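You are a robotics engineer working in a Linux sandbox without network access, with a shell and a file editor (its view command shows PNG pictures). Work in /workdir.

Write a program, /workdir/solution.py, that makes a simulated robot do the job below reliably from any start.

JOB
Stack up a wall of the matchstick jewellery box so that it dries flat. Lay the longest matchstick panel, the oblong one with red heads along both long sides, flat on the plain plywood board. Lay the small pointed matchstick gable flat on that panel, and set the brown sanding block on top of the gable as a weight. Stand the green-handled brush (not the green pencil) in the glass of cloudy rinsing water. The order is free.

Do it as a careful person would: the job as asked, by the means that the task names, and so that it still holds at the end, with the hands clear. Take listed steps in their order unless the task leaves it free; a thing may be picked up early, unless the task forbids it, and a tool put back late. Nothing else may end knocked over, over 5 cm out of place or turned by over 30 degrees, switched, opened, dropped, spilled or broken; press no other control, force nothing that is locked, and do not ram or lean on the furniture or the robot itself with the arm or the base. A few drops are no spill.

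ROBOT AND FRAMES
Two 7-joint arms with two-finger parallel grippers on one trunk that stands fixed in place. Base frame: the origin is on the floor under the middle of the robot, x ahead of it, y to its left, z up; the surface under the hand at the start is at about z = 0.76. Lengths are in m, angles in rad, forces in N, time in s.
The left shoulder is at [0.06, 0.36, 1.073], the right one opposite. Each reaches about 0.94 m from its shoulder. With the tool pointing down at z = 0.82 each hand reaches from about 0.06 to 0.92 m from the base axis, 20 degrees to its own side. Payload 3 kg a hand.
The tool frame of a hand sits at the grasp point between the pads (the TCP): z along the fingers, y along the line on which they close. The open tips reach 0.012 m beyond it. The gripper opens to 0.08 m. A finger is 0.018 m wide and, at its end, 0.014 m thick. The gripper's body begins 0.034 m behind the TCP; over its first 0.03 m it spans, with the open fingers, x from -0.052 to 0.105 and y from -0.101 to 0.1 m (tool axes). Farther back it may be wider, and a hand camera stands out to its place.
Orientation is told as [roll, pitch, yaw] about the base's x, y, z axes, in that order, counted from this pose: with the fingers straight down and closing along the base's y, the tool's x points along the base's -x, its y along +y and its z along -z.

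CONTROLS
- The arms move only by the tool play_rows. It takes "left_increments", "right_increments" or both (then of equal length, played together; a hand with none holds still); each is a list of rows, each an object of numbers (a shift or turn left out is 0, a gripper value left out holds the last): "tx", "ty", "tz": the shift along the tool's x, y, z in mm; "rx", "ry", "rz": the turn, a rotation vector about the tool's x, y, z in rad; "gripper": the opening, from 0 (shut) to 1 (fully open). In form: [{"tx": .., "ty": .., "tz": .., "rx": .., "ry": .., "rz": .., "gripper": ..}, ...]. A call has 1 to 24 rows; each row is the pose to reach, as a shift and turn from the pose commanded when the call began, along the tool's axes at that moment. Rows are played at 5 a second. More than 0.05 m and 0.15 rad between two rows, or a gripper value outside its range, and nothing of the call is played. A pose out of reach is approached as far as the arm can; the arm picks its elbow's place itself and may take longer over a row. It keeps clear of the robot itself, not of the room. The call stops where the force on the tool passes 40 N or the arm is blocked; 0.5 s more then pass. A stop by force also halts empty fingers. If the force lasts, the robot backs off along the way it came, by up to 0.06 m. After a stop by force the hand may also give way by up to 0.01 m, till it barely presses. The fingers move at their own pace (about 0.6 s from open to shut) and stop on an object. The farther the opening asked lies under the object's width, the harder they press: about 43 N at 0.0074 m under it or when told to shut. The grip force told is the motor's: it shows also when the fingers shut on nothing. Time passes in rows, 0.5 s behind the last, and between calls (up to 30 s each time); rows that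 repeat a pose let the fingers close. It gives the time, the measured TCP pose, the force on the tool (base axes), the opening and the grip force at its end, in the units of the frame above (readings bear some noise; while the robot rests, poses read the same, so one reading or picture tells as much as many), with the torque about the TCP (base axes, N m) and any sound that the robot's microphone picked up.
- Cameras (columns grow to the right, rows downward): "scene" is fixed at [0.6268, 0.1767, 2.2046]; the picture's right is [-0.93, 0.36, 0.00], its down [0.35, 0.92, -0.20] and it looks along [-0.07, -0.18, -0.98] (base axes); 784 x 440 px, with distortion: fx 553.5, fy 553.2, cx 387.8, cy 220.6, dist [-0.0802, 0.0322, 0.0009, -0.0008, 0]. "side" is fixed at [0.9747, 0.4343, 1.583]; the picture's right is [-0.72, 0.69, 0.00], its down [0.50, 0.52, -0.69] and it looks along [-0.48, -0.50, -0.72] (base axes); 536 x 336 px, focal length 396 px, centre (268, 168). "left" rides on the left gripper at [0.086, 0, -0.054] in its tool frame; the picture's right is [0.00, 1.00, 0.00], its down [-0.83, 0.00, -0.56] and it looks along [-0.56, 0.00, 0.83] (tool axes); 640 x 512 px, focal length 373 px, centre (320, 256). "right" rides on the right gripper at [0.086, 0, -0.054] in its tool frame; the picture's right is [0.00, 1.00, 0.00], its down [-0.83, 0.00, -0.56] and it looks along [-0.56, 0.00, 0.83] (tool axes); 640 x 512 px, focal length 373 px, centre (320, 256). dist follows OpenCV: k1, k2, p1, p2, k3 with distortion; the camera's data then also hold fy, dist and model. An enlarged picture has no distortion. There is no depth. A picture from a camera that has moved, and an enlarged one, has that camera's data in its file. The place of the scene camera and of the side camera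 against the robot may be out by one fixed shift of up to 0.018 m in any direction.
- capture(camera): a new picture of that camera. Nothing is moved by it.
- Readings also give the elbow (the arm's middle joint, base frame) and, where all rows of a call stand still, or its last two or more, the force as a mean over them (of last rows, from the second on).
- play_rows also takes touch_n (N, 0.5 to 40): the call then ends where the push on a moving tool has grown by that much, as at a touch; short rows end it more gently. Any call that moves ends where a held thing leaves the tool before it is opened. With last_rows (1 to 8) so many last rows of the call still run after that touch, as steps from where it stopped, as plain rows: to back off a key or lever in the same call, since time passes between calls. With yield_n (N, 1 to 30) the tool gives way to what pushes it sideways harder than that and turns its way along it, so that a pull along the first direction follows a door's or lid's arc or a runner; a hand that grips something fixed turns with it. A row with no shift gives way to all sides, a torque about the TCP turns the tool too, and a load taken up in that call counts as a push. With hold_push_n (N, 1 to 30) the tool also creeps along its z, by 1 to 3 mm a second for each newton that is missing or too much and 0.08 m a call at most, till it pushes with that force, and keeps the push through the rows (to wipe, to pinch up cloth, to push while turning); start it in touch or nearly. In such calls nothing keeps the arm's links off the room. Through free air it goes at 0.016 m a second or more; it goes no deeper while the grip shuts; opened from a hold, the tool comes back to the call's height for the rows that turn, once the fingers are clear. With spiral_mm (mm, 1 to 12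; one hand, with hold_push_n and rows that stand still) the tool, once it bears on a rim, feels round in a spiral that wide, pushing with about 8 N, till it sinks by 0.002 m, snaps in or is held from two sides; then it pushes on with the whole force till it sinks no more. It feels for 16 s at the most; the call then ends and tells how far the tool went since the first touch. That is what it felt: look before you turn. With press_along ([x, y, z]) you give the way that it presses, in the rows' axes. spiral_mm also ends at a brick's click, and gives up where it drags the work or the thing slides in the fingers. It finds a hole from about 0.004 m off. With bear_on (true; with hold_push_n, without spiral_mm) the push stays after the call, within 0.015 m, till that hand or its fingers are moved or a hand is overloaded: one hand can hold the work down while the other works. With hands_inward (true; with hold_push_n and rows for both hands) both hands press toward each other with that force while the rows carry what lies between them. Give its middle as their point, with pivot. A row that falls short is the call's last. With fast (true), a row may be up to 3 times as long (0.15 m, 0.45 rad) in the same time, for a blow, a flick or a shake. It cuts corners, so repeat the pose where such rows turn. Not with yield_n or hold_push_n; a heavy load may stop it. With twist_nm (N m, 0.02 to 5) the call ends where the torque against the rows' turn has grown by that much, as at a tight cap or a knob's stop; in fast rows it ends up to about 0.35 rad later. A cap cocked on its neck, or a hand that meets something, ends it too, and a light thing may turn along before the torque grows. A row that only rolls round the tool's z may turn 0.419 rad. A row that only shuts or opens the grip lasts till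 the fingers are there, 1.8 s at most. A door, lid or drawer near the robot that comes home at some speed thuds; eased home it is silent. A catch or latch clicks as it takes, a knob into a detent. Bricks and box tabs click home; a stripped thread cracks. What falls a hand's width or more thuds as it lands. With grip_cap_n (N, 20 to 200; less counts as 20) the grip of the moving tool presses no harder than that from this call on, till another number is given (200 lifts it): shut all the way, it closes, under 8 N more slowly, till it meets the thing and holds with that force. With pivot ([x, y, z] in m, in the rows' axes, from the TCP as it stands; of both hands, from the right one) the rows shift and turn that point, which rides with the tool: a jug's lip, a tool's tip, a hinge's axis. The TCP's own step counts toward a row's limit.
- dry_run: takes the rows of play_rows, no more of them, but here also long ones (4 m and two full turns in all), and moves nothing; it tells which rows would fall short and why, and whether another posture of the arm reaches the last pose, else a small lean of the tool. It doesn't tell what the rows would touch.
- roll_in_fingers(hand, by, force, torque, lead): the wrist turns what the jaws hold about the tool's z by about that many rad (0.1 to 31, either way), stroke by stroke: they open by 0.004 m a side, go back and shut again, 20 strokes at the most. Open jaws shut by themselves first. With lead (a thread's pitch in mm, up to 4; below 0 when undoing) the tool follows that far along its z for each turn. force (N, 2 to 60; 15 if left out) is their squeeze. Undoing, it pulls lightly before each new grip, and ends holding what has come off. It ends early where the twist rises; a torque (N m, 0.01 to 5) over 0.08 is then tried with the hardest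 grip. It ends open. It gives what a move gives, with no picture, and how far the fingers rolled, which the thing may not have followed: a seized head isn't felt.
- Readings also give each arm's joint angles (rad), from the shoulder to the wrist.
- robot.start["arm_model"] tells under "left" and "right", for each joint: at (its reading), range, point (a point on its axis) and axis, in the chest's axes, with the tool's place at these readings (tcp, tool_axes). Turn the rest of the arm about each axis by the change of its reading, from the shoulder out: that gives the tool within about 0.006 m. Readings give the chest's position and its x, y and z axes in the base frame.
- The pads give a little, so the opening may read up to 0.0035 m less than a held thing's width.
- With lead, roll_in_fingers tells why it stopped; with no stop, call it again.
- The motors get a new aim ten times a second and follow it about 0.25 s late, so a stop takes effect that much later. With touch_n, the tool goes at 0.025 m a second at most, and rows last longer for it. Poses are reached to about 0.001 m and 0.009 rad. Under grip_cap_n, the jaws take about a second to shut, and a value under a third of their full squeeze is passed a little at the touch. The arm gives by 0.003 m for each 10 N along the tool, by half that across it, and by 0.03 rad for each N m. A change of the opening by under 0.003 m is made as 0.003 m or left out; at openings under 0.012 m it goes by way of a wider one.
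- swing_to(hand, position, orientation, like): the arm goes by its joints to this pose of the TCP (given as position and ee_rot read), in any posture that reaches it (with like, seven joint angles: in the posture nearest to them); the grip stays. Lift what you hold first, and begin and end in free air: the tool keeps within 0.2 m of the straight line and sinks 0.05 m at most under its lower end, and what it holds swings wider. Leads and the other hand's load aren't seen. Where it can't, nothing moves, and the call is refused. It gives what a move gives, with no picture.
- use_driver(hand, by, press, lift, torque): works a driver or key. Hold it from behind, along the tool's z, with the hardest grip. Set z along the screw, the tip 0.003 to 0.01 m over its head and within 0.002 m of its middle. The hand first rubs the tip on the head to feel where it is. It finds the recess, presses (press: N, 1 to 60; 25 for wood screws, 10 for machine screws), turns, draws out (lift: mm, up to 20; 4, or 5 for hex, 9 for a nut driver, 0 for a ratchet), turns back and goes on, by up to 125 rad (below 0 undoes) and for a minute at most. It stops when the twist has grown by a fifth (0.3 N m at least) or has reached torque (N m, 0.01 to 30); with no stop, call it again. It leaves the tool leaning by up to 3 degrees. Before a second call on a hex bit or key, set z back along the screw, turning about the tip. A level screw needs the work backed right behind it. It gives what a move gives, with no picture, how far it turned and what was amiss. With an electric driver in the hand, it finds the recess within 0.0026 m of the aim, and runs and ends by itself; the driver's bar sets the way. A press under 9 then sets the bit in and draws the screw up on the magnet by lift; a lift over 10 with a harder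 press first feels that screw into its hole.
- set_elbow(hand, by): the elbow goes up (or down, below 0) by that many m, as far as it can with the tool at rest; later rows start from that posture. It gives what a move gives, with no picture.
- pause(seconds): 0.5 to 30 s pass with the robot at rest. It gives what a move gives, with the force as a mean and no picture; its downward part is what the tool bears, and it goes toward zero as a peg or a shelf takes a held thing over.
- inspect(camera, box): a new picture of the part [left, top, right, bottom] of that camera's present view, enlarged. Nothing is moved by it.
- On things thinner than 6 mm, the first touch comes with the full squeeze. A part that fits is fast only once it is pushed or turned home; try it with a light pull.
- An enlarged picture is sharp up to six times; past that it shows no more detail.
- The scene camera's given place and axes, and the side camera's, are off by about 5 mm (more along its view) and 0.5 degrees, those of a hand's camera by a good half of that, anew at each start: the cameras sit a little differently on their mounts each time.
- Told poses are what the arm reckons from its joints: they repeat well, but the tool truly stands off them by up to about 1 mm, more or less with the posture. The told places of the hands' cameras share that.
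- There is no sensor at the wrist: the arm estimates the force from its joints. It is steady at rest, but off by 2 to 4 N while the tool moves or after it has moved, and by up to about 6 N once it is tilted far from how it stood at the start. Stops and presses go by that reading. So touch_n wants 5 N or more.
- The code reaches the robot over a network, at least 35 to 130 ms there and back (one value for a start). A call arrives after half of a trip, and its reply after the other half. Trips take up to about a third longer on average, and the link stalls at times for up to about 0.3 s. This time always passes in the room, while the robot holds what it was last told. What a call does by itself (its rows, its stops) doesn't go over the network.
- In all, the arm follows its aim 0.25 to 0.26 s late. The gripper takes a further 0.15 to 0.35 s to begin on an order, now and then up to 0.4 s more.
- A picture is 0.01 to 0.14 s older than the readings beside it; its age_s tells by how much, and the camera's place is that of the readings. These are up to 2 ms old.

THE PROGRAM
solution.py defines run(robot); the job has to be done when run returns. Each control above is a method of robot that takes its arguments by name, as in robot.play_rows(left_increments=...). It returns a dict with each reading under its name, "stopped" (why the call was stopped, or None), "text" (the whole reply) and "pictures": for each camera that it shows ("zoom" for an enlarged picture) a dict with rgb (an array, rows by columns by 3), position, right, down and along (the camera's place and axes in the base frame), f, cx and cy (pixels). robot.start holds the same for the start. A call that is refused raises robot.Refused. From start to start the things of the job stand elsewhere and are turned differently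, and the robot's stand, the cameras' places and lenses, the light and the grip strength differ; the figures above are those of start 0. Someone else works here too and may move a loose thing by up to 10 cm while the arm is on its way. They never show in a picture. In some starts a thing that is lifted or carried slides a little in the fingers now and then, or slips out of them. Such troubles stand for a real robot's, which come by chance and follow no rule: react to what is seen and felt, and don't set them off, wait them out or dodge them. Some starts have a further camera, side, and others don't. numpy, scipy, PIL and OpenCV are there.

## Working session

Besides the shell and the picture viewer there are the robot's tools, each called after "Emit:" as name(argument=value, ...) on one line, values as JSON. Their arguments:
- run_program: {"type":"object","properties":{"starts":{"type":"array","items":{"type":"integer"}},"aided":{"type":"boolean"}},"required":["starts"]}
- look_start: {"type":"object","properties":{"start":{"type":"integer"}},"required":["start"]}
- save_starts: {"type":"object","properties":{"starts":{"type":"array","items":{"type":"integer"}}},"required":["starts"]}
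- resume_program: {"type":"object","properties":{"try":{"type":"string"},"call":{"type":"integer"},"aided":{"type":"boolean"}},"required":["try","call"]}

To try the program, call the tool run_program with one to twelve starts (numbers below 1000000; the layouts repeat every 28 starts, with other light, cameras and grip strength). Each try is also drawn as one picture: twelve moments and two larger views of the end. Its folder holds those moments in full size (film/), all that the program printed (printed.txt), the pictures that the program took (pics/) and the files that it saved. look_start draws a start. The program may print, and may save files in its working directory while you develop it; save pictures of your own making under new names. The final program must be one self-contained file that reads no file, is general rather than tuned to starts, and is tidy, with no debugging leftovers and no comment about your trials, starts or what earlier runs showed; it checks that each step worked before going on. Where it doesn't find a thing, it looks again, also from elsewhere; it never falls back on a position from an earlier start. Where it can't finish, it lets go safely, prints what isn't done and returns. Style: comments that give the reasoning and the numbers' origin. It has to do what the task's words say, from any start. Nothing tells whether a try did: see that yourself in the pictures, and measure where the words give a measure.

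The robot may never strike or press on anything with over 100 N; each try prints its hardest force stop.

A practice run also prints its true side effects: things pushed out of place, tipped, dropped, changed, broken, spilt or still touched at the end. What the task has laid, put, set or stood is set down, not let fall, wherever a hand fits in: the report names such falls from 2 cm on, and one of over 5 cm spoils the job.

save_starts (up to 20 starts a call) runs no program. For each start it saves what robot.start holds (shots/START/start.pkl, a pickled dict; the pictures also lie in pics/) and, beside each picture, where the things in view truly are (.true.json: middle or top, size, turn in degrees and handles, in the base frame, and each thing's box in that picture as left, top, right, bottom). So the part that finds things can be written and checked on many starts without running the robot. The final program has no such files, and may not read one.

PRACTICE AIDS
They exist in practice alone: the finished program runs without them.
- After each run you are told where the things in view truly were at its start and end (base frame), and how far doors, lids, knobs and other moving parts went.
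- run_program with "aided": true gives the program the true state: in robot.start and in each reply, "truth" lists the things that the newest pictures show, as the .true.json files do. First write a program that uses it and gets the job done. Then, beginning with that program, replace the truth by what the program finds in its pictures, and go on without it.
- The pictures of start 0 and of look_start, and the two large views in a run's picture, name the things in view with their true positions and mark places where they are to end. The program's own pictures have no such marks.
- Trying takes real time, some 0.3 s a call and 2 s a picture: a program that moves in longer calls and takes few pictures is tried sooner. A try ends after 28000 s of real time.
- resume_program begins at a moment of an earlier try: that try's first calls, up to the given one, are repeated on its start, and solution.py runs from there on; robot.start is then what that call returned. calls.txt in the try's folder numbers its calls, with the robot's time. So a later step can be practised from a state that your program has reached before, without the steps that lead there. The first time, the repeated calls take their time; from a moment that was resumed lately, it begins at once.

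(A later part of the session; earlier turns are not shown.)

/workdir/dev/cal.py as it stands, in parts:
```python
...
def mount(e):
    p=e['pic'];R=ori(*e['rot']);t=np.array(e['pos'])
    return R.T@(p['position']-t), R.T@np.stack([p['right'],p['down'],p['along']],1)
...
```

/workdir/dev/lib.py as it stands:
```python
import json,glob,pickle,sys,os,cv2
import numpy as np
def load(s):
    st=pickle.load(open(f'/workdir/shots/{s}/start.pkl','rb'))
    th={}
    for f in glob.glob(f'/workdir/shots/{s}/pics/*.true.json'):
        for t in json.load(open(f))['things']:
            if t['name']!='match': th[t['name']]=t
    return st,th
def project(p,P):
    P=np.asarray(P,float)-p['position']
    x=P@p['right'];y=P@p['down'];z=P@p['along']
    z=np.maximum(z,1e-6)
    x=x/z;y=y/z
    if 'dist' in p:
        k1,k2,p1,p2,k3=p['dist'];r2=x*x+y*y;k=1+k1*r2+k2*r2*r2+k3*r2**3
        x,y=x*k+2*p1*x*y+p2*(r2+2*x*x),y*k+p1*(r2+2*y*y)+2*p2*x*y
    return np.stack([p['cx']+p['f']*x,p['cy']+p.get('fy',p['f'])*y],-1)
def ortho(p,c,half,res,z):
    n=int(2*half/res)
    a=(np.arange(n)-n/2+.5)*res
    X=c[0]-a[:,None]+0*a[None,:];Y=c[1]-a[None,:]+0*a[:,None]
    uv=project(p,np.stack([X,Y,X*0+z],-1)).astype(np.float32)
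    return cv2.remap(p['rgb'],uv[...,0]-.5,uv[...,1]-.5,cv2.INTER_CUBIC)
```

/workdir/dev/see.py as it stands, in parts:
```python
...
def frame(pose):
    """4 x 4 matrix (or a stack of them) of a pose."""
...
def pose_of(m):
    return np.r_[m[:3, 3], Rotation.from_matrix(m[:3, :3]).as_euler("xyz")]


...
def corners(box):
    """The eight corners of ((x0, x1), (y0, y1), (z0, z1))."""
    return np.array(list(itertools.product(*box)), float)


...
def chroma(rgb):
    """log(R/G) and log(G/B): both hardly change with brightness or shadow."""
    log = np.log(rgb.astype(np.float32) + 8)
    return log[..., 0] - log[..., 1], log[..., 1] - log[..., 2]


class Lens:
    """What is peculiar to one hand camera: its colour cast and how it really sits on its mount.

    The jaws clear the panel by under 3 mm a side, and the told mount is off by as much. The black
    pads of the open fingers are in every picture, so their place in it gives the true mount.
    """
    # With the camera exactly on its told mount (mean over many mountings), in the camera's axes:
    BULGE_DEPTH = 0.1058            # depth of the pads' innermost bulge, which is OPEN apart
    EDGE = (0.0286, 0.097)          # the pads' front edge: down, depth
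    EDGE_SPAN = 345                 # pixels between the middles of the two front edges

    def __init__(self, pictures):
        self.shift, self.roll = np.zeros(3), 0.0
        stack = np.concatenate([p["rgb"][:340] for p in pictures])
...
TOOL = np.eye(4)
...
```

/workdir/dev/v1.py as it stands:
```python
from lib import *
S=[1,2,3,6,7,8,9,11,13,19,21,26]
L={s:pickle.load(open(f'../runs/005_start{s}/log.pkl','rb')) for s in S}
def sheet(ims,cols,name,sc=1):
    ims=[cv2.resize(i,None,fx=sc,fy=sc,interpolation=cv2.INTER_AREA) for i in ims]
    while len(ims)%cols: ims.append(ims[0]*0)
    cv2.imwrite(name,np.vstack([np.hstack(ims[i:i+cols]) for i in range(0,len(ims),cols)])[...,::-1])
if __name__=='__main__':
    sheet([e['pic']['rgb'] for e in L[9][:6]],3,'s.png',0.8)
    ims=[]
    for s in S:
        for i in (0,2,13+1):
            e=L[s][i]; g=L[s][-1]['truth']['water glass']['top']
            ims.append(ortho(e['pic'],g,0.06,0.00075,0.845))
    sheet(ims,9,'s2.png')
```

View /workdir/dev/s.png

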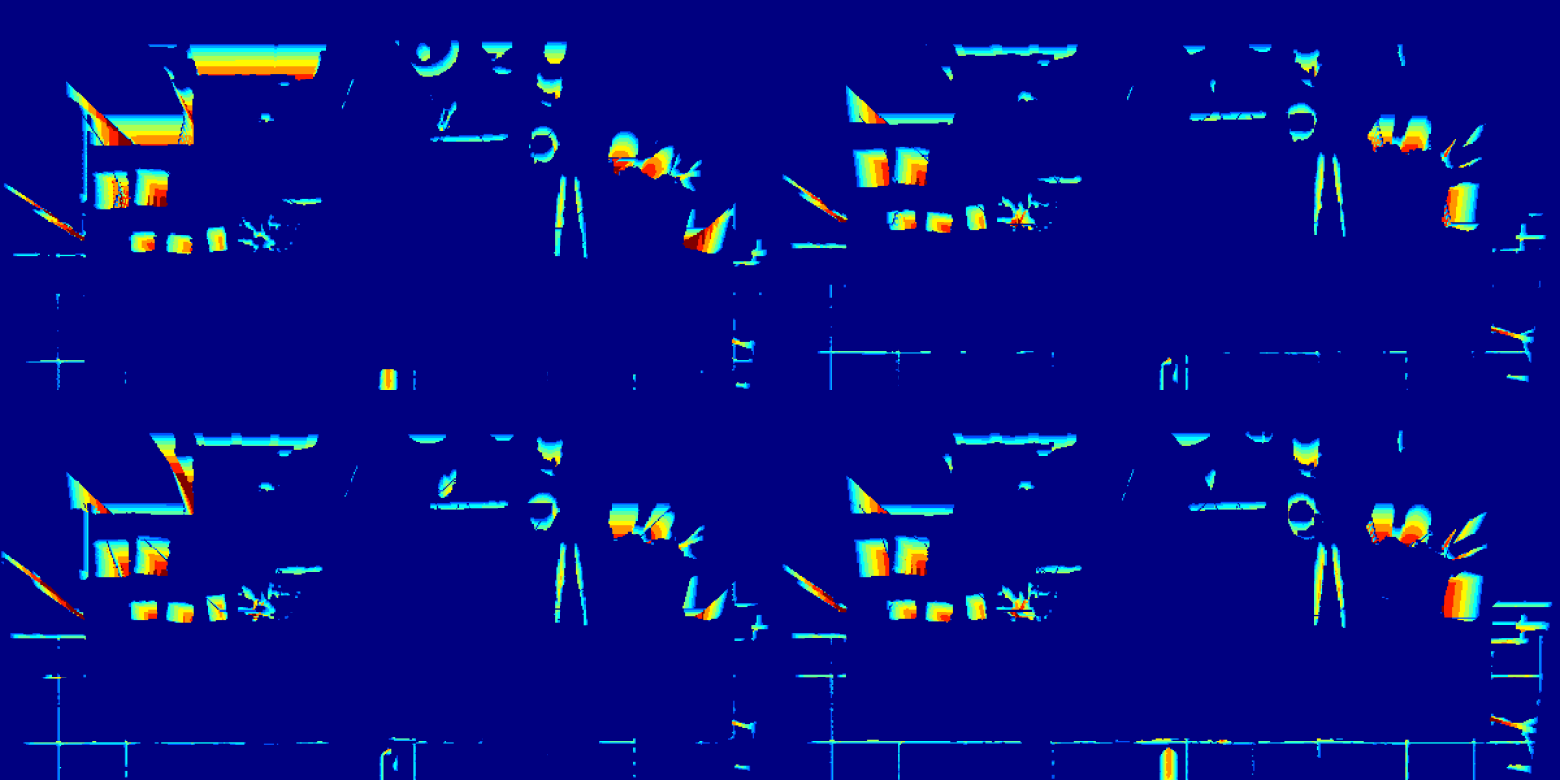

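View /workdir/dev/s2.png

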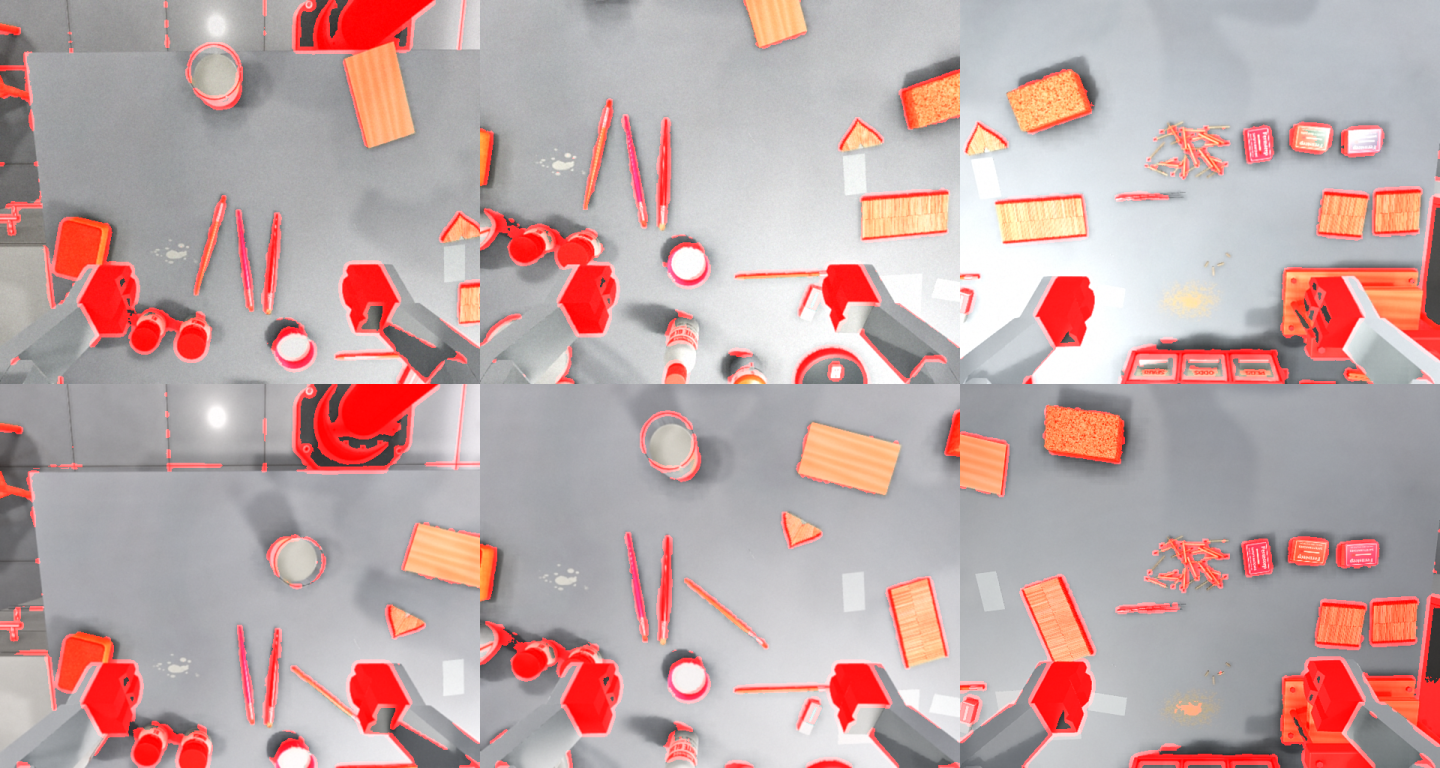

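```bash
cd /workdir/dev; cat > ik.py <<'E'
from lib import *
from see import *
st,_=load(0)
M=st['arm_model']
def fk(h,q):
    m=M[h]; T=np.eye(4)
    for j,a in zip(m['joints'],q):
        R=Rotation.from_rotvec(np.array(j['axis'])*(a-j['at'])).as_matrix(); p=np.array(j['point'])
        X=np.eye(4);X[:3,:3]=R;X[:3,3]=p-R@p;T=T@X
    E=np.eye(4);E[:3,3]=m['tcp'];E[:3,:3]=np.array(m['tool_axes']).T
    T=T@E;T[:3,3]+=st['chest position'];return T
if __name__=='__main__':
    print(M['right'].keys())
    for h in ('right','left'):
        for j in M[h]['joints']: print(j)
        print(M[h]['tcp'])
E
python ik.py; grep -n "short" /workdir/runs/00[34]_start0/printed.txt | cut -c1-600 | head -5
```

```text
dict_keys(['at', 'range', 'point', 'axis', 'slides', 'tcp', 'tool_axes'])
/workdir/runs/003_start0/printed.txt:27:{'stopped': None, 'text': 'right hand would fall short: row 1 (row 1: the arm is stretched; short by 0.4 m and 0.0 rad; no clear posture reaches the last pose from here)', 'right hand would fall short': 'row 1 (row 1: the arm is stretched; short by 0.4 m and 0.0 rad; no clear posture reaches the last pose from here)', 'pictures': {}}Traceback (most recent call last):
  File "/workdir/dev/ik.py", line 15, in <module>
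    for j in M[h]['joints']: print(j)
             ~~~~^^^^^^^^^^
KeyError: 'joints'
```

```bash
cd /workdir/dev; cat > ik.py <<'E'
from lib import *
from see import *
from scipy.optimize import least_squares
st,_=load(0)
M=st['arm_model']
def fk(h,q):
    m=M[h]; T=np.eye(4)
    for at_,ax,p,a in zip(m['at'],m['axis'],m['point'],q):
        R=Rotation.from_rotvec(np.array(ax)*(a-at_)).as_matrix(); p=np.array(p)
        X=np.eye(4);X[:3,:3]=R;X[:3,3]=p-R@p;T=T@X
    E=np.eye(4);E[:3,3]=m['tcp'];E[:3,:3]=np.array(m['tool_axes']).T
    T=T@E;T[:3,3]+=st['chest position'];return T
def ik(h,poses):
    q=np.array(M[h]['at']);cur=pose_of(fk(h,q)@TOOL)
    for pose in poses:
      for f in np.linspace(0,1,12)[1:]:
        G=frame(cur+(np.array(pose)-cur)*f)@TOOL
        def res(x):
            T=fk(h,x);return np.r_[T[:3,3]-G[:3,3],.3*Rotation.from_matrix(T[:3,:3]@G[:3,:3].T).as_rotvec(),.003*(x-q),.003*x[2]]
        q=least_squares(res,q).x
      cur=np.array(pose)
    return q.round(2),np.linalg.norm(res(q)[:6]).round(4)
if __name__=='__main__':
    np.set_printoptions(suppress=True,precision=3,linewidth=200)
    for h in ('right','left'):
        for k in ('at','range','point','axis','tcp'): print(h,k,np.array(M[h][k]).round(3).tolist())
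    for p in ([.5,-.3,.78,0,0,0],[.5,-.3,.78,0,0,1],[.7,.1,.78,0,0,0],[.35,-.25,.9,0,1.05,0],[.55,-.42,.9,0,1.05,0],[.3,-.48,.9,0,1.05,0],[.4,-.06,.9,0,1.05,0],[.4,-.45,.9,0,-.6,0],[.35,-.45,.9,0,-.6,3.14],[.4,-.3,.9,0,1.05,.8]):print('R',p,*ik('right',[p]))
    for p in ([.5,.3,.78,0,0,0],[.5,.3,.78,0,0,1],[.45,-.05,1.06,0,-.55,-1.57],[.35,.2,1.06,0,-.55,-1.57],[.4,.56,1.15,0,.45,0]):print('L',p,*ik('left',[p]))
E
python ik.py
```

```text
right at [0.079, -0.167, 0.091, 2.304, 0.018, 1.003, 0.159]
right range [[-2.862, 2.862], [-1.728, 1.728], [-2.862, 2.862], [0.105, 3.037], [-2.862, 2.862], [-0.576, 3.124], [-3.648, 2.077]]
right point [[0.06, -0.36, 0.0], [0.06, -0.36, 0.0], [0.008, -0.364, 0.312], [0.088, -0.35, 0.325], [0.451, -0.291, 0.188], [0.451, -0.291, 0.188], [0.538, -0.277, 0.082]]
right axis [[0.0, 0.0, 1.0], [-0.079, 0.997, 0.0], [-0.166, -0.013, 0.986], [-0.168, 0.986, -0.015], [0.833, 0.133, -0.537], [-0.158, 0.987, 0.0], [0.0, 0.0, -1.0]]
right tcp [0.538, -0.277, -0.018]
left at [0.234, 0.066, 0.068, 2.069, -0.005, 1.007, 0.304]
left range [[-2.862, 2.862], [-1.728, 1.728], [-2.862, 2.862], [0.105, 3.037], [-2.862, 2.862], [-0.576, 3.124], [-3.648, 2.077]]
left point [[0.06, 0.36, 0.0], [0.06, 0.36, 0.0], [0.08, 0.355, 0.315], [0.159, 0.331, 0.31], [0.511, 0.221, 0.174], [0.511, 0.221, 0.174], [0.595, 0.194, 0.068]]
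left axis [[0.0, 0.0, -1.0], [0.232, 0.973, 0.0], [-0.064, 0.015, -0.998], [0.297, 0.955, -0.004], [-0.806, 0.253, 0.534], [0.3, 0.954, 0.0], [-0.0, 0.0, 1.0]]
left tcp [0.595, 0.194, -0.032]
R [0.5, -0.3, 0.78, 0, 0, 0] [ 0.14  0.35 -0.    2.55  0.    0.24  0.14] 0.0
R [0.5, -0.3, 0.78, 0, 0, 1] [ 0.1   0.35  0.03  2.55 -0.04  0.24 -0.83] 0.0
R [0.7, 0.1, 0.78, 0, 0, 0] [ 0.62  1.22  0.01  0.87 -0.01  1.06  0.63] 0.0001
R [0.35, -0.25, 0.9, 0, 1.05, 0] [0.22 0.26 0.01 2.31 0.2  1.61 0.12] 0.0
R [0.55, -0.42, 0.9, 0, 1.05, 0] [-0.07  0.74 -0.02  1.49 -0.07  1.96 -0.08] 0.0
R [0.3, -0.48, 0.9, 0, 1.05, 0] [-0.23  0.16 -0.04  2.47 -0.24  1.55 -0.14] 0.0
R [0.4, -0.06, 0.9, 0, 1.05, 0] [0.48 0.53 0.04 1.88 0.43 1.7  0.35] 0.0
R [0.4, -0.45, 0.9, 0, -0.6, 0] [-0.04 -0.1  -0.53  3.12 -0.59 -0.49  0.03] 0.0001
R [0.35, -0.45, 0.9, 0, -0.6, 3.14] [-0.19 -0.06 -0.04  2.62 -0.14  1.18 -3.28] 0.0
R [0.4, -0.3, 0.9, 0, 1.05, 0.8] [ 0.36  0.3   0.02  2.25 -0.36  1.6  -0.22] 0.0
L [0.5, 0.3, 0.78, 0, 0, 0] [ 0.14  0.35 -0.01  2.55  0.01  0.24  0.13] 0.0
L [0.5, 0.3, 0.78, 0, 0, 1] [ 0.19  0.35 -0.04  2.55  0.06  0.24  1.09] 0.0
L [0.45, -0.05, 1.06, 0, -0.55, -1.57] [ 0.75 -0.07  0.    2.29  0.69  0.64 -1.33] 0.0
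L [0.35, 0.2, 1.06, 0, -0.55, -1.57] [ 0.46 -0.8  -0.18  2.88  0.49  0.93 -1.52] 0.0
L [0.4, 0.56, 1.15, 0, 0.45, 0] [-0.34 -0.25 -0.08  2.1  -0.2   1.7  -0.4 ] 0.0
```

```bash
cd /workdir/dev; python - <<'E'
from lib import *
print({t['foot_top_z'][0] for s in range(40) for k,t in load(s)[1].items() if k in('plywood base','long matchstick panel','sanding block')})
print(np.ptp([load(s)[0]['chest position'] for s in range(40)],axis=0), np.ptp([load(s)[0]['right_position'] for s in range(40)],axis=0),np.min([load(s)[0]['right_position'] for s in range(40)],axis=0))
E
cat > p1_see.py <<'E'
"""Stack panel, gable and sanding block on the plywood board, and stand the brush in the glass.

The two hand cameras survey the bench, and a model of each thing is fitted to the pictures. Each
move is planned from those fits, checked by sight and touch, and done over if it went wrong.
"""
import collections
import copy
import itertools

import cv2
import numpy as np
from scipy.spatial.transform import Rotation

# ----------------------------------------------------------------------------------------------
# Geometry. Poses are 4 x 4 matrices in the base frame. A thing's origin is the middle of its
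# underside, with x along its length. A hand's origin is the TCP, with the base's axes when roll,
# pitch and yaw read zero: z runs up to the wrist, the jaws close along y, the camera is at -x.
# ----------------------------------------------------------------------------------------------
TABLE = 0.76   # given
TIPS = 0.0125  # fingertips beyond the TCP (given as 0.012; they touch the bench at 0.0125)
OPEN = 0.08    # full opening (given)
TOOL_AXES = np.diag([-1.0, 1.0, -1.0, 1.0])  # the robot's tool axes in the hand's (given)
inv, norm = np.linalg.inv, np.linalg.norm


def frames(numbers):
    """Pose (or stack of poses) from x, y, z, roll, pitch, yaw."""
    numbers = np.asarray(numbers, float)
    pose = np.zeros(numbers.shape[:-1] + (4, 4))
    pose[..., :3, :3] = Rotation.from_euler("xyz", numbers[..., 3:]).as_matrix()
    pose[..., :3, 3] = numbers[..., :3]
    pose[..., 3, 3] = 1
    return pose


def frame(x=0, y=0, z=0, roll=0, pitch=0, yaw=0):
    return frames((x, y, z, roll, pitch, yaw))


def numbers_of(pose):
    return np.r_[pose[:3, 3], Rotation.from_matrix(pose[:3, :3]).as_euler("xyz")]


def raised(pose, by):
    return frame(z=by) @ pose


def apply(pose, points):
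    """Points carried by a pose, or by each of a stack of poses."""
    shift = pose[:3, 3] if pose.ndim == 2 else pose[:, None, :3, 3]
    return np.asarray(points, float) @ np.swapaxes(pose[..., :3, :3], -1, -2) + shift


def wrap(angle, period=2 * np.pi):
    return (angle + period / 2) % period - period / 2


def ramp(x, zero, one):
    return np.clip((x - zero) / (one - zero), 0, 1)


def grid(xs, ys, zs):
    """All combinations of these coordinates; of a box's three ranges, its corners."""
    return np.array(list(itertools.product(*map(np.atleast_1d, (xs, ys, zs)))), float)


def ring(radius, z, n):
    angle = np.arange(n) * 2 * np.pi / n
    return np.c_[radius * np.cos(angle), radius * np.sin(angle), np.full(n, z)]


def at(points, z):
    return np.c_[points, np.broadcast_to(z, len(points))]


def bench(step):
    """The bench top within and just beyond the arms' reach, as an image of points."""
    xs, ys = np.arange(0.27, 1.1, step), np.arange(-0.8, 0.8, step)
    return np.dstack(np.broadcast_arrays(xs[:, None], ys, TABLE))


def hand_boxes(opening):
    """The hand as boxes of x, y, z ranges (from its given size and from pictures), fingertips first."""
    y = opening / 2
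    return np.array([
        [(-0.009, 0.009), (y, y + 0.014), (-TIPS, 0.006)],
        [(-0.009, 0.009), (-y - 0.014, -y), (-TIPS, 0.006)],
        [(-0.011, 0.011), (y + 0.004, y + 0.027), (0.006, 0.034)],
        [(-0.011, 0.011), (-y - 0.027, -y - 0.004), (0.006, 0.034)],
        [(-0.02, 0.02), (-0.101, 0.101), (0.034, 0.11)],    # body
        [(-0.108, -0.03), (-0.013, 0.013), (0.046, 0.09)],  # camera on its strut
        [(0.02, 0.052), (-0.016, 0.016), (0.041, 0.08)],    # plate opposite the camera
        [(-0.045, 0.045), (-0.045, 0.045), (0.11, 0.25)],   # wrist
    ])


# ----------------------------------------------------------------------------------------------
# Pictures
# ----------------------------------------------------------------------------------------------
def chroma(rgb):
    """log(R/G) and log(G/B): both hardly change with brightness or shadow."""
    log = np.log(rgb.astype(np.float32) + 8)
    return log[..., 0] - log[..., 1], log[..., 1] - log[..., 2]


class Lens:
    """What is peculiar to one hand camera: its colour cast and how it really sits on its mount.

    The jaws clear the panel by under 3 mm a side, and the told mount is off by as much. The black
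    pads of the open fingers are in every picture, so their place in it gives the true mount.
    """
    # The pads as a camera sees them that sits exactly as told (the mean of many mountings):
    BULGE_DEPTH = 0.1058    # depth of their innermost bulges, which are OPEN apart
    EDGE = (0.0286, 0.097)  # their front edges: down, depth
    EDGE_SPAN = 345         # pixels between the middles of those two edges

    def __init__(self, pictures):
        self.shift, self.roll = np.zeros(3), 0.0
        above_fingers = np.concatenate([p["rgb"][:340] for p in pictures])
        (a, b), light = chroma(above_fingers), above_fingers.mean(2)
        grey = (abs(a) < 0.25) & (abs(b) < 0.2) & (light > 70) & (light < 235)  # mostly the bench
        self.cast = (np.median(a[grey]), np.median(b[grey])) if grey.any() else (0.0, 0.0)

        # Only the pads stay dark when each pixel takes its brightest value of all pictures.
        brightest = np.max([p["rgb"].max(2) for p in pictures], 0)
        pads = [self.pad(brightest, left, side) for left, side in ((70, 1), (410, -1))]
        if None in pads:
            return
        (u0, v0), (u1, v1) = pads
        f, cx, cy = (pictures[0][k] for k in ("f", "cx", "cy"))
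        roll = (v1 - v0) / self.EDGE_SPAN
        middle = (u0 + u1) / 2 - cx + roll * ((v0 + v1) / 2 + 35 - cy)  # bulges: 35 px lower
        depth = OPEN * f / (u1 - u0)
        along = self.BULGE_DEPTH - depth
        down = self.EDGE[0] - ((v0 + v1) / 2 - cy) / f * (self.EDGE[1] - along)
        shift = np.array([-middle / f * depth, down, along])
        if norm(shift) < 0.012 and abs(roll) < 0.02:  # four times the given error: more is a misreading
            self.shift, self.roll = shift, roll

    @staticmethod
    def pad(image, left, side):
        """Column of a pad's inner bulge and row of its front edge, to a quarter of a pixel."""
        part = cv2.resize(image[315:445, left:left + 160], None, fx=4, fy=4)
        dark = (part < 0.55 * np.median(part[:60])).astype(np.uint8)
        dark = cv2.morphologyEx(dark, cv2.MORPH_OPEN, np.ones((9, 9), np.uint8))
        count, labels, stats, _ = cv2.connectedComponentsWithStats(dark)
        if count < 2:
            return None
        blob = labels == 1 + np.argmax(stats[1:, cv2.CC_STAT_AREA])
        top = np.median(np.sort(blob.argmax(0)[blob.any(0)])[:120])
        rows = blob[int(top) + 90:int(top) + 190]
        rows = rows[rows.any(1)]
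        if len(rows) < 40:
            return None
        inner = rows.shape[1] - rows[:, ::-1].argmax(1) if side > 0 else rows.argmax(1)
        return left + side * np.median(np.sort(side * inner)[-40:]) / 4, 315 + top / 4


class View:
    """One picture of a hand camera, with maps (0 to 1) of the colours that the job's things have."""

    def __init__(self, picture, hand, opening, lens):
        axes = np.stack([picture[k] for k in ("right", "down", "along")], 1)
        self.eye = picture["position"] + axes @ lens.shift
        self.axes = axes @ frame(yaw=-lens.roll)[:3, :3]
        self.f, self.centre = picture["f"], np.array([picture["cx"], picture["cy"]]) - 0.5

        # (a, b) against the bench, as measured: wood (0.15, 0.33), cork (0.27, 0.50), match heads
        # (1.2, 0.2), bristles (0.8, 0.6), green paint (-0.8, 0.55), cloudy water (0.04, 0.09).
        # Grain, the local spread of log brightness: plywood under 0.03, cork 0.04 to 0.2.
        rgb = cv2.GaussianBlur(picture["rgb"].astype(np.float32), (0, 0), 0.7)
        a, b = (c - cast for c, cast in zip(chroma(rgb), lens.cast))
        grey = rgb.mean(2)
        log = np.log(grey + 8)
        grain = np.sqrt(abs(cv2.blur((log - cv2.blur(log, (7, 7))) ** 2, (7, 7))))
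        closed = cv2.morphologyEx(grey, cv2.MORPH_CLOSE, np.ones((9, 9), np.uint8))
        tint = cv2.blur(a + b, (5, 5))
        warm = ramp(a + b, 0.1, 0.32) * ramp(a, -0.12, -0.02)
        self.maps = {
            "warm": warm,
            "plain": warm * ramp(grain, 0.06, 0.03),
            "cork": ramp(a + b + 3 * np.minimum(grain, 0.07), 0.62, 0.8) * ramp(a - b, 0.2, 0),
            "red": ramp(a - b, 0, 0.3) * ramp(a, 0.2, 0.35),
            "orange": ramp(a, 0.2, 0.45),
            "green": ramp(-a, 0.1, 0.4) * ramp(b, 0.03, 0.15),
            "cream": ramp(tint, 0.03, 0.08) * ramp(tint, 0.3, 0.22),
            "line": ramp(1 - grey / (closed + 1), 0.03, 0.15),  # thin and dark
        }
        # All that is neither bare bench nor a soft shadow on it:
        self.busy = (abs(a) > 0.15) | (abs(b) > 0.2) | (grain > 0.07) | (grey < 0.3 * np.median(grey))

        self.clear = np.ones(grey.shape, np.float32)  # 0 where the picture tells nothing
        for side in (-1, 1):  # the fingers: a pad, and a link that slants out to the body
            y = side * (opening / 2 + np.array([0, 0.016, 0.012, 0.03]))
            self.hide(apply(hand, np.r_[grid((-0.01, 0.01), y[:2], (-TIPS, 0.006)),
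                                        grid((-0.012, 0.012), y[2:], 0.034)]))

    def project(self, points):
        p = (points - self.eye) @ self.axes
        return (p[..., :2] / np.maximum(p[..., 2:], 1e-3) * self.f + self.centre).astype(np.float32)

    def hide(self, points):
        hull = cv2.convexHull(np.clip(self.project(points), -20000, 20000).astype(np.int32))
        cv2.fillConvexPoly(self.clear, hull, 0)
        cv2.polylines(self.clear, [hull], True, 0, 5)

    def without(self, solids):
        """This view with the outlines of these solids (sets of points) taken out."""
        view = copy.copy(self)
        view.clear = self.clear.copy()
        for points in solids:
            view.hide(points)
        return view


def read(image, pixels):
    return cv2.remap(image, pixels, None, cv2.INTER_LINEAR)


E
cat > p2_things.py <<'E'
# ----------------------------------------------------------------------------------------------
# The things. Their sizes are measured in close pictures and by the opening of the jaws.
# ----------------------------------------------------------------------------------------------
def oblong(length, width):
    return np.array([(-1, -1), (1, -1), (1, 1), (-1, 1)]) * (length / 2, width / 2)


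STACK = ("board", "panel", "gable", "block")  # from the bottom up
THINGS = STACK + ("glass", "brush")
OUTLINE = {
    "board": oblong(0.150, 0.080),
    "panel": oblong(0.148, 0.0755),
    # About its centre of area, with the apex along y: a straight foot and two bowed slopes.
    "gable": np.array([(-0.035, -0.018), (0.035, -0.018), (0.0365, -0.01), (0.019, 0.0123),
                       (0, 0.0325), (-0.019, 0.0123), (-0.0365, -0.01)]),
    "block": oblong(0.110, 0.062),
    "glass": ring(0.0365, 0, 16)[:, :2],
    "brush": oblong(0.190, 0.007),  # bristles at +x
}
HEIGHT = dict(board=0.004, panel=0.005, gable=0.003, block=0.030, glass=0.085, brush=0.007)
HEADS = np.array([(0.035, -0.012), (0.017, 0.0105), (0, 0.0295), (-0.017, 0.0105), (-0.035, -0.012)])
RIM, WATER, BOTTOM = 0.0345, 0.056, 0.009  # glass: radius of its rim, heights of water and floor
TIP, AXIS = 0.095, 0.003                   # brush: half its length, height of its axis
# The colour at each thing's middle, that point's height, and how far round it the colour reaches:
CORE = dict(board=("plain", 0.004, 0.022), panel=("warm", 0.005, 0.024), gable=("warm", 0.003, 0.008),
            block=("cork", 0.03, 0.016), glass=("cream", WATER, 0.012), brush=("green", AXIS, 0))


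def solid(name):
    return np.r_[at(OUTLINE[name], 0), at(OUTLINE[name], HEIGHT[name])]


def apart(name, pose, other):
    """How far a thing's corners are from where they would be in another pose."""
    return norm(apply(pose, solid(name)) - apply(other, solid(name)), axis=1).max()


def rolled(brush, angle):
    """The brush is round: rolled about its axis, the flat model of it serves for a view from the side."""
    return brush @ frame(z=AXIS, roll=angle) @ frame(z=-AXIS)


def along(path, n):
    """n points on each leg of a path, short of its corners, and the normals to its right."""
    legs = np.diff(path, axis=0)
    points = path[:-1, None] + legs[:, None] * np.linspace(0.1, 0.9, n)[:, None]
    normals = legs[:, ::-1] * (1, -1) / norm(legs, axis=1)[:, None]
    return points.reshape(-1, 2), np.repeat(normals, n, 0)


def silhouette(name, sides, margin, n, eye):
    """Points just in and just off a box: at the foot of a side that faces the eye, else at its top."""
    points, normals = (p.reshape(4, n, 2)[list(sides)].reshape(-1, 2)
                       for p in along(OUTLINE[name][[0, 1, 2, 3, 0]], n))
    facing = 0.5 if eye is None else ((eye[:2] - points) * normals).sum(1) > 0
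    z = HEIGHT[name] * np.interp(facing, (0, 1), (0.9, 0.15))  # the edges are rounded
    return at(points - margin * normals, z), at(points + margin * normals, z)


def cues(name, margin, n, eye, on_bench):
    """What tells a thing from all others: (colour, points that have it, points that do not).

    The points lie `margin` to both sides of its edges, about n to an edge. An edge of wood only
    shows against the bench, so it is no cue for a thing that is stacked or carried.
    """
    top, both = HEIGHT[name], np.array([-1, 1])
    if name in ("board", "block"):
        edge, face = ("warm", "plain") if name == "board" else ("cork", "cork")
        if eye is None:  # its sides show in the picture, by how much is not known yet
            margin += top / 7
        x, y = OUTLINE[name][2] - 0.01
        return [(edge, *silhouette(name, (0, 2), margin, n, eye)),
                (edge, *silhouette(name, (1, 3), margin, n, eye)),
                (face, grid(np.linspace(-x, x, n), (-y, 0, y), top), None)]
    if name == "panel":  # the two square panels side by side look alike, but for their gap
        x, bands, z = np.linspace(-0.066, 0.066, 2 * n), 0.0355 * both, top - 0.001
        return [("red", grid(x, bands, z), grid(x[::2], np.r_[bands - 0.002 - margin, bands + 0.002 + margin], z)),
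                ("red", grid((0.0735 - margin) * both, bands, z), grid((0.0735 + margin) * both, bands, z)),
                ("warm", grid(np.linspace(-0.012, 0.012, n), 0.026 * both, top), None),
                ("warm", *silhouette(name, (1, 3), margin, n, eye))][:4 if on_bench else 3]
    if name == "gable":
        line, normals = along(HEADS, n // 2 + 1)
        aside, foot = (0.002 + margin) * normals, np.linspace(-0.024, 0.024, n)
        return [("red", at(line, top), at(np.r_[line + aside, line - aside], top)),
                ("red", at(line, top), np.r_[grid(foot, -0.015, top), grid(0.038 * both, -0.018 - margin, top)]),
                ("warm", grid(foot, -0.018 + margin, top), grid(foot, -0.018 - margin, top))][:3 if on_bench else 2]
    if name == "brush":  # unlike the pencil: a long bare ferrule, and nothing beyond the green butt
        x = np.linspace(-0.088, 0.046, 2 * n)
        aside = np.interp(x, (-TIP, 0.03), (0.002, 0.0037)) + margin
        ends = np.array([-TIP, 0.051])
        bare = np.r_[np.linspace(0.058, 0.076, n), np.linspace(-0.107, -0.098, n)]
        return [("green", grid(x, 0, AXIS), at(np.r_[np.c_[x, aside], np.c_[x, -aside]], AXIS)),
                ("green", grid(ends - 2 * margin * both, 0, AXIS), grid(ends + 2 * margin * both, 0, AXIS)),
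                ("orange", grid((0.086, 0.09), 0, AXIS), grid(bare, 0, AXIS))]
    return [("line", ring(RIM, top - 0.001, 4 * n), ring(RIM + 0.001 + margin, top - 0.001, 4 * n)),
            ("cream", np.r_[ring(0.025, WATER, 2 * n), ring(0.012, WATER, n)], ring(0.07, WATER, 2 * n))]


def agreement(name, poses, view, margin, n=8, alike=True):
    """For each pose and cue: how well the view bears it out (1 fully, 0 not), and the share seen.

    Poses that are `alike` lie near the first one, and its hidden points count for none of them;
    else a fit would be drawn to where more of the thing can be seen.
    """
    eye = apply(inv(poses[0]), view.eye) if alike else None

    def mean(colour, points):
        if points is None:
            return np.zeros(len(poses)), np.ones(len(poses))
        pixels = view.project(apply(poses, points))
        clear = read(view.clear, pixels[:1] if alike else pixels) + np.zeros((len(poses), 1))
        return (read(view.maps[colour], pixels) * clear).sum(1) / (clear.sum(1) + 1e-3), clear.mean(1)

    fit, seen = [], []
    for colour, inside, outside in cues(name, margin, n, eye, poses[0, 2, 3] < TABLE + 0.002):
        (has, seen_inside), (has_not, seen_outside) = mean(colour, inside), mean(colour, outside)
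        seen.append(np.minimum(seen_inside, seen_outside))
        fit.append((has - has_not) * (seen[-1] > 0.02))
    return np.transpose(fit), np.transpose(seen)


FLAT, PINCHED = (0, 1, 5), (0, 1, 2, 4, 5)  # which of its six numbers change: lying, in the jaws


def refine(name, pose, view, free=FLAT):
    """Climb to the best fit near a pose, in steps from 4 mm down to 0.25 mm."""
    moves = np.zeros((3 ** len(free), 6))
    moves[:, free] = list(itertools.product((0, -1, 1), repeat=len(free)))
    moves[:, 3:] /= abs(OUTLINE[name]).max()  # so a turn moves its far end as far as a shift does
    step = 0.004
    for _ in range(40):
        poses = pose @ frames(moves * step)
        score = sum(agreement(name, poses, view, margin)[0].sum(1) for margin in (0.0006 + step / 2, 0.0012 + step))
        best = np.argmax(score - 0.003 * np.count_nonzero(moves, axis=1))  # in a tie, stay
        pose = poses[best]
        if best == 0:
            step /= 2
        if step < 0.0002:
            break
    fit, seen = agreement(name, pose[None], view, 0.004)
    return pose, fit[0], seen[0]


def guesses(name, view):
    """The three likeliest poses, in one view, of a thing that lies on the bench."""
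    colour, level, radius = CORE[name]
    step = 0.002 if name in ("glass", "brush") else 0.003  # under the width of their thinnest cue
    spots = bench(step)
    pixels = view.project(spots + (0, 0, level))
    coloured, hidden = read(view.maps[colour], pixels) > 0.5, read(view.clear, pixels) < 0.5
    size = 2 * round(radius / step) + 1
    spots = spots[coloured & ~hidden & (cv2.blur((coloured | hidden) * 1.0, (size, size)) > 0.85)]
    if not len(spots):
        return []
    spots = spots[::len(spots) // 8000 + 1]
    turn, count = dict(glass=(0, 1), gable=(2 * np.pi, 36), brush=(2 * np.pi, 180)).get(name, (np.pi, 36))
    best, poses = np.zeros(len(spots)), np.zeros((len(spots), 4, 4))
    for yaw in np.arange(count) * turn / count:
        turned = np.repeat(frame(yaw=yaw)[None], len(spots), 0)
        turned[:, :3, 3] = spots
        fit, seen = agreement(name, turned, view, 0.004, n=4, alike=False)
        score = (fit * np.sqrt(seen)).sum(1)
        poses[score > best], best = turned[score > best], np.maximum(best, score)
    found = []
    while len(found) < 3 and best.max() > 1:
        found.append(poses[np.argmax(best)])
        best[norm(spots - found[-1][:3, 3], axis=1) < 0.03] = 0
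    return found


E
cat > t6.py <<'E'
import sys
exec(open('p1_see.py').read()+open('p2_things.py').read())
from v1 import L,S,sheet
import time
np.set_printoptions(suppress=True,linewidth=200,legacy='1.25')
def views(s):
    lens={h:Lens([e['pic'] for e in L[s] if e['hand']==h and e['tag']=='survey']) for h in ('left','right')}
    return [View(e['pic'],frames([*e['pos'],*e['rot']]),e['opening'],lens[e['hand']]) for e in L[s]]
NM=dict(board=('plywood base',0),panel=('long matchstick panel',5.3),gable=('matchstick gable',12.4-90),block=('sanding block',0),brush=('glue brush',0),glass=('rinsing glass',0))
def truth(T,n):
    k,dy=NM[n]
    t=T[k]; m=frame(*t['centre'][:2],.76,yaw=np.radians(t['yaw']+dy))
    return m@frame(-0.003,-0.004) if n=='gable' else m
if __name__=='__main__':
  VV={s:views(s) for s in S}
  for n in THINGS:
    F=[];B=[]
    for s in S:
        V=VV[s]; best=[0]
        for i in range(6):
            tm=truth({**L[s][-1]['truth'],**L[s][i]['truth']},n)
            for c in guesses(n,V[i]):
                p,fit,seen=refine(n,c,V[i],FLAT if n!='glass' else (0,1))
                q=round(float(fit.prod()*seen.mean()),2)
                if norm((p-tm)[:2,3])<.012: best.append(q)
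                else: F.append((q,s,i,fit.round(2),seen.round(2),(p[:2,3]).round(2)))
        B.append(max(best))
    print(n,B); print('  false',*sorted(F,key=lambda f:-f[0])[:3],sep='\n   ')
  for n,idx in (('panel',(6,7)),('block',(8,9)),('gable',(11,12)),('brush',(13,))):
   for i in idx:
    E=[];Q=[]
    for s in S:
        v=VV[s][i]; tm=truth(L[s][i]['truth'],n)
        p,fit,seen=refine(n,tm@frame(.003,-.003,yaw=.03),v)
        d=frames([*L[s][i]['pos'],*L[s][i]['rot']])[:3,:3].T@(p[:3,3]-tm[:3,3])
        E.append([d[0]*1e3,d[1]*1e3,np.degrees(numbers_of(inv(tm)@p)[5])]);Q.append([*fit,*seen])
    E=np.array(E);Q=np.array(Q)
    print(n,i,'med',np.median(E,0).round(1),'sd',E.std(0).round(1),'fit/seen min',np.sort(Q,0)[0].round(2))
E
python t6.py
```

```text
{0.76}
[0.0005 0.0004 0.0004] [0.1983 0.3938 0.1021] [ 0.4366 -0.5097  0.9809]
board [1.0, 1.0, 1.0, 1.0, 1.0, 1.0, 1.0, 1.0, 1.0, 1.0, 1.0, 1.0]
  false
   (0.23, 3, 4, array([0.75, 0.5 , 0.74]), array([1. , 0.5, 1. ]), array([ 0.47, -0.01]))
   (0.23, 13, 2, array([0.89, 1.  , 0.32]), array([0.52, 1.  , 0.95]), array([0.76, 0.05]))
   (0.23, 26, 4, array([0.76, 1.  , 0.31]), array([1., 1., 1.]), array([0.67, 0.17]))
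panel [1.0, 0.99, 0.96, 0.8, 0.97, 0.99, 0.99, 0.93, 0.98, 0.92, 0.96, 0.98]
  false
   (0.48, 9, 4, array([0.99, 1.  , 1.  , 1.  ]), array([0.5 , 0.5 , 0.44, 0.5 ]), array([0.76, 0.72]))
   (0.48, 21, 4, array([1.  , 0.99, 1.  , 1.  ]), array([0.5 , 0.5 , 0.44, 0.5 ]), array([0.76, 0.73]))
   (0.41, 6, 4, array([0.89, 1.  , 0.79, 1.  ]), array([0.56, 0.5 , 0.79, 0.5 ]), array([0.81, 0.73]))
gable [0.85, 0.69, 0.87, 0.83, 0.81, 0.69, 0.68, 0.64, 0.81, 0.53, 0.78, 0.84]
  false
   (0.13, 1, 1, array([0.49, 0.66, 1.  ]), array([0.75, 0.3 , 0.12]), array([0.62, 0.1 ]))
   (0.11, 21, 4, array([0.46, 0.5 , 0.66]), array([1.  , 0.79, 0.38]), array([0.78, 0.12]))
   (0.09, 21, 2, array([0.58, 0.61, 0.45]), array([0.8 , 0.5 , 0.38]), array([0.8 , 0.09]))
block [1.0, 1.0, 1.0, 1.0, 0.96, 1.0, 1.0, 1.0, 0.99, 0.98, 0.99, 1.0]
  false
   (0.37, 2, 1, array([0.89, 0.5 , 1.  ]), array([1. , 0.5, 1. ]), array([0.47, 0.01]))
   (0.34, 26, 3, array([1.  , 0.51, 0.97]), array([0.5 , 0.86, 0.67]), array([0.84, 0.61]))
   (0.31, 7, 3, array([1.  , 0.47, 0.95]), array([0.5 , 0.88, 0.67]), array([0.85, 0.51]))
glass [0.82, 0.78, 0.78, 0.88, 0.81, 0.48, 0.87, 0.5, 0.95, 0.69, 0.97, 0.91]
  false
   (0.34, 3, 1, array([0.65, 0.52]), array([1., 1.]), array([ 0.82, -0.26]))
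   (0.2, 1, 5, array([0.34, 0.59]), array([1., 1.]), array([ 0.4 , -0.07]))
   (0.09, 3, 5, array([0.11, 0.87]), array([1.  , 0.94]), array([ 0.46, -0.17]))
brush [1.0, 0.66, 0.99, 0.99, 0.97, 0.99, 0.98, 0.99, 0.97, 1.0, 0.97, 1.0]
  false
   (0.23, 7, 2, array([0.77, 0.42, 0.72]), array([1., 1., 1.]), array([ 0.83, -0.19]))
   (0.22, 2, 2, array([0.81, 0.6 , 0.83]), array([0.5 , 0.56, 0.56]), array([ 0.88, -0.19]))
   (0.2, 13, 2, array([0.67, 0.77, 0.77]), array([0.5, 0.5, 0.5]), array([ 0.88, -0.19]))
panel 6 med [-0.4  1.2 -0. ] sd [0.7 1.  0.6] fit/seen min [0.98 0.84 0.99 0.99 1.   1.   1.   1.  ]
panel 7 med [-0.1  1.3 -0.1] sd [0.5 0.9 0.4] fit/seen min [1.   0.5  0.98 0.93 0.72 1.   0.5  1.  ]
block 8 med [-0.1  0.9 -0.1] sd [0.6 0.5 0.4] fit/seen min [0.94 0.99 0.89 1.   1.   1.  ]
block 9 med [0.7 1.1 0.2] sd [0.5 0.2 0.4] fit/seen min [0.88 0.98 0.78 1.   1.   1.  ]
gable 11 med [ 1.6 -0.1 -0.2] sd [0.7 0.8 0.6] fit/seen min [0.94 0.98 0.54 1.   1.   1.  ]
gable 12 med [ 1.4 -0.  -0.2] sd [2.4 1.9 0.6] fit/seen min [0.39 0.4  0.   0.74 0.6  0.62]
brush 13 med [ 2.9  0.4 -0.2] sd [0.5 0.9 0.4] fit/seen min [0.78 0.8  0.8  0.94 0.5  0.5 ]
```

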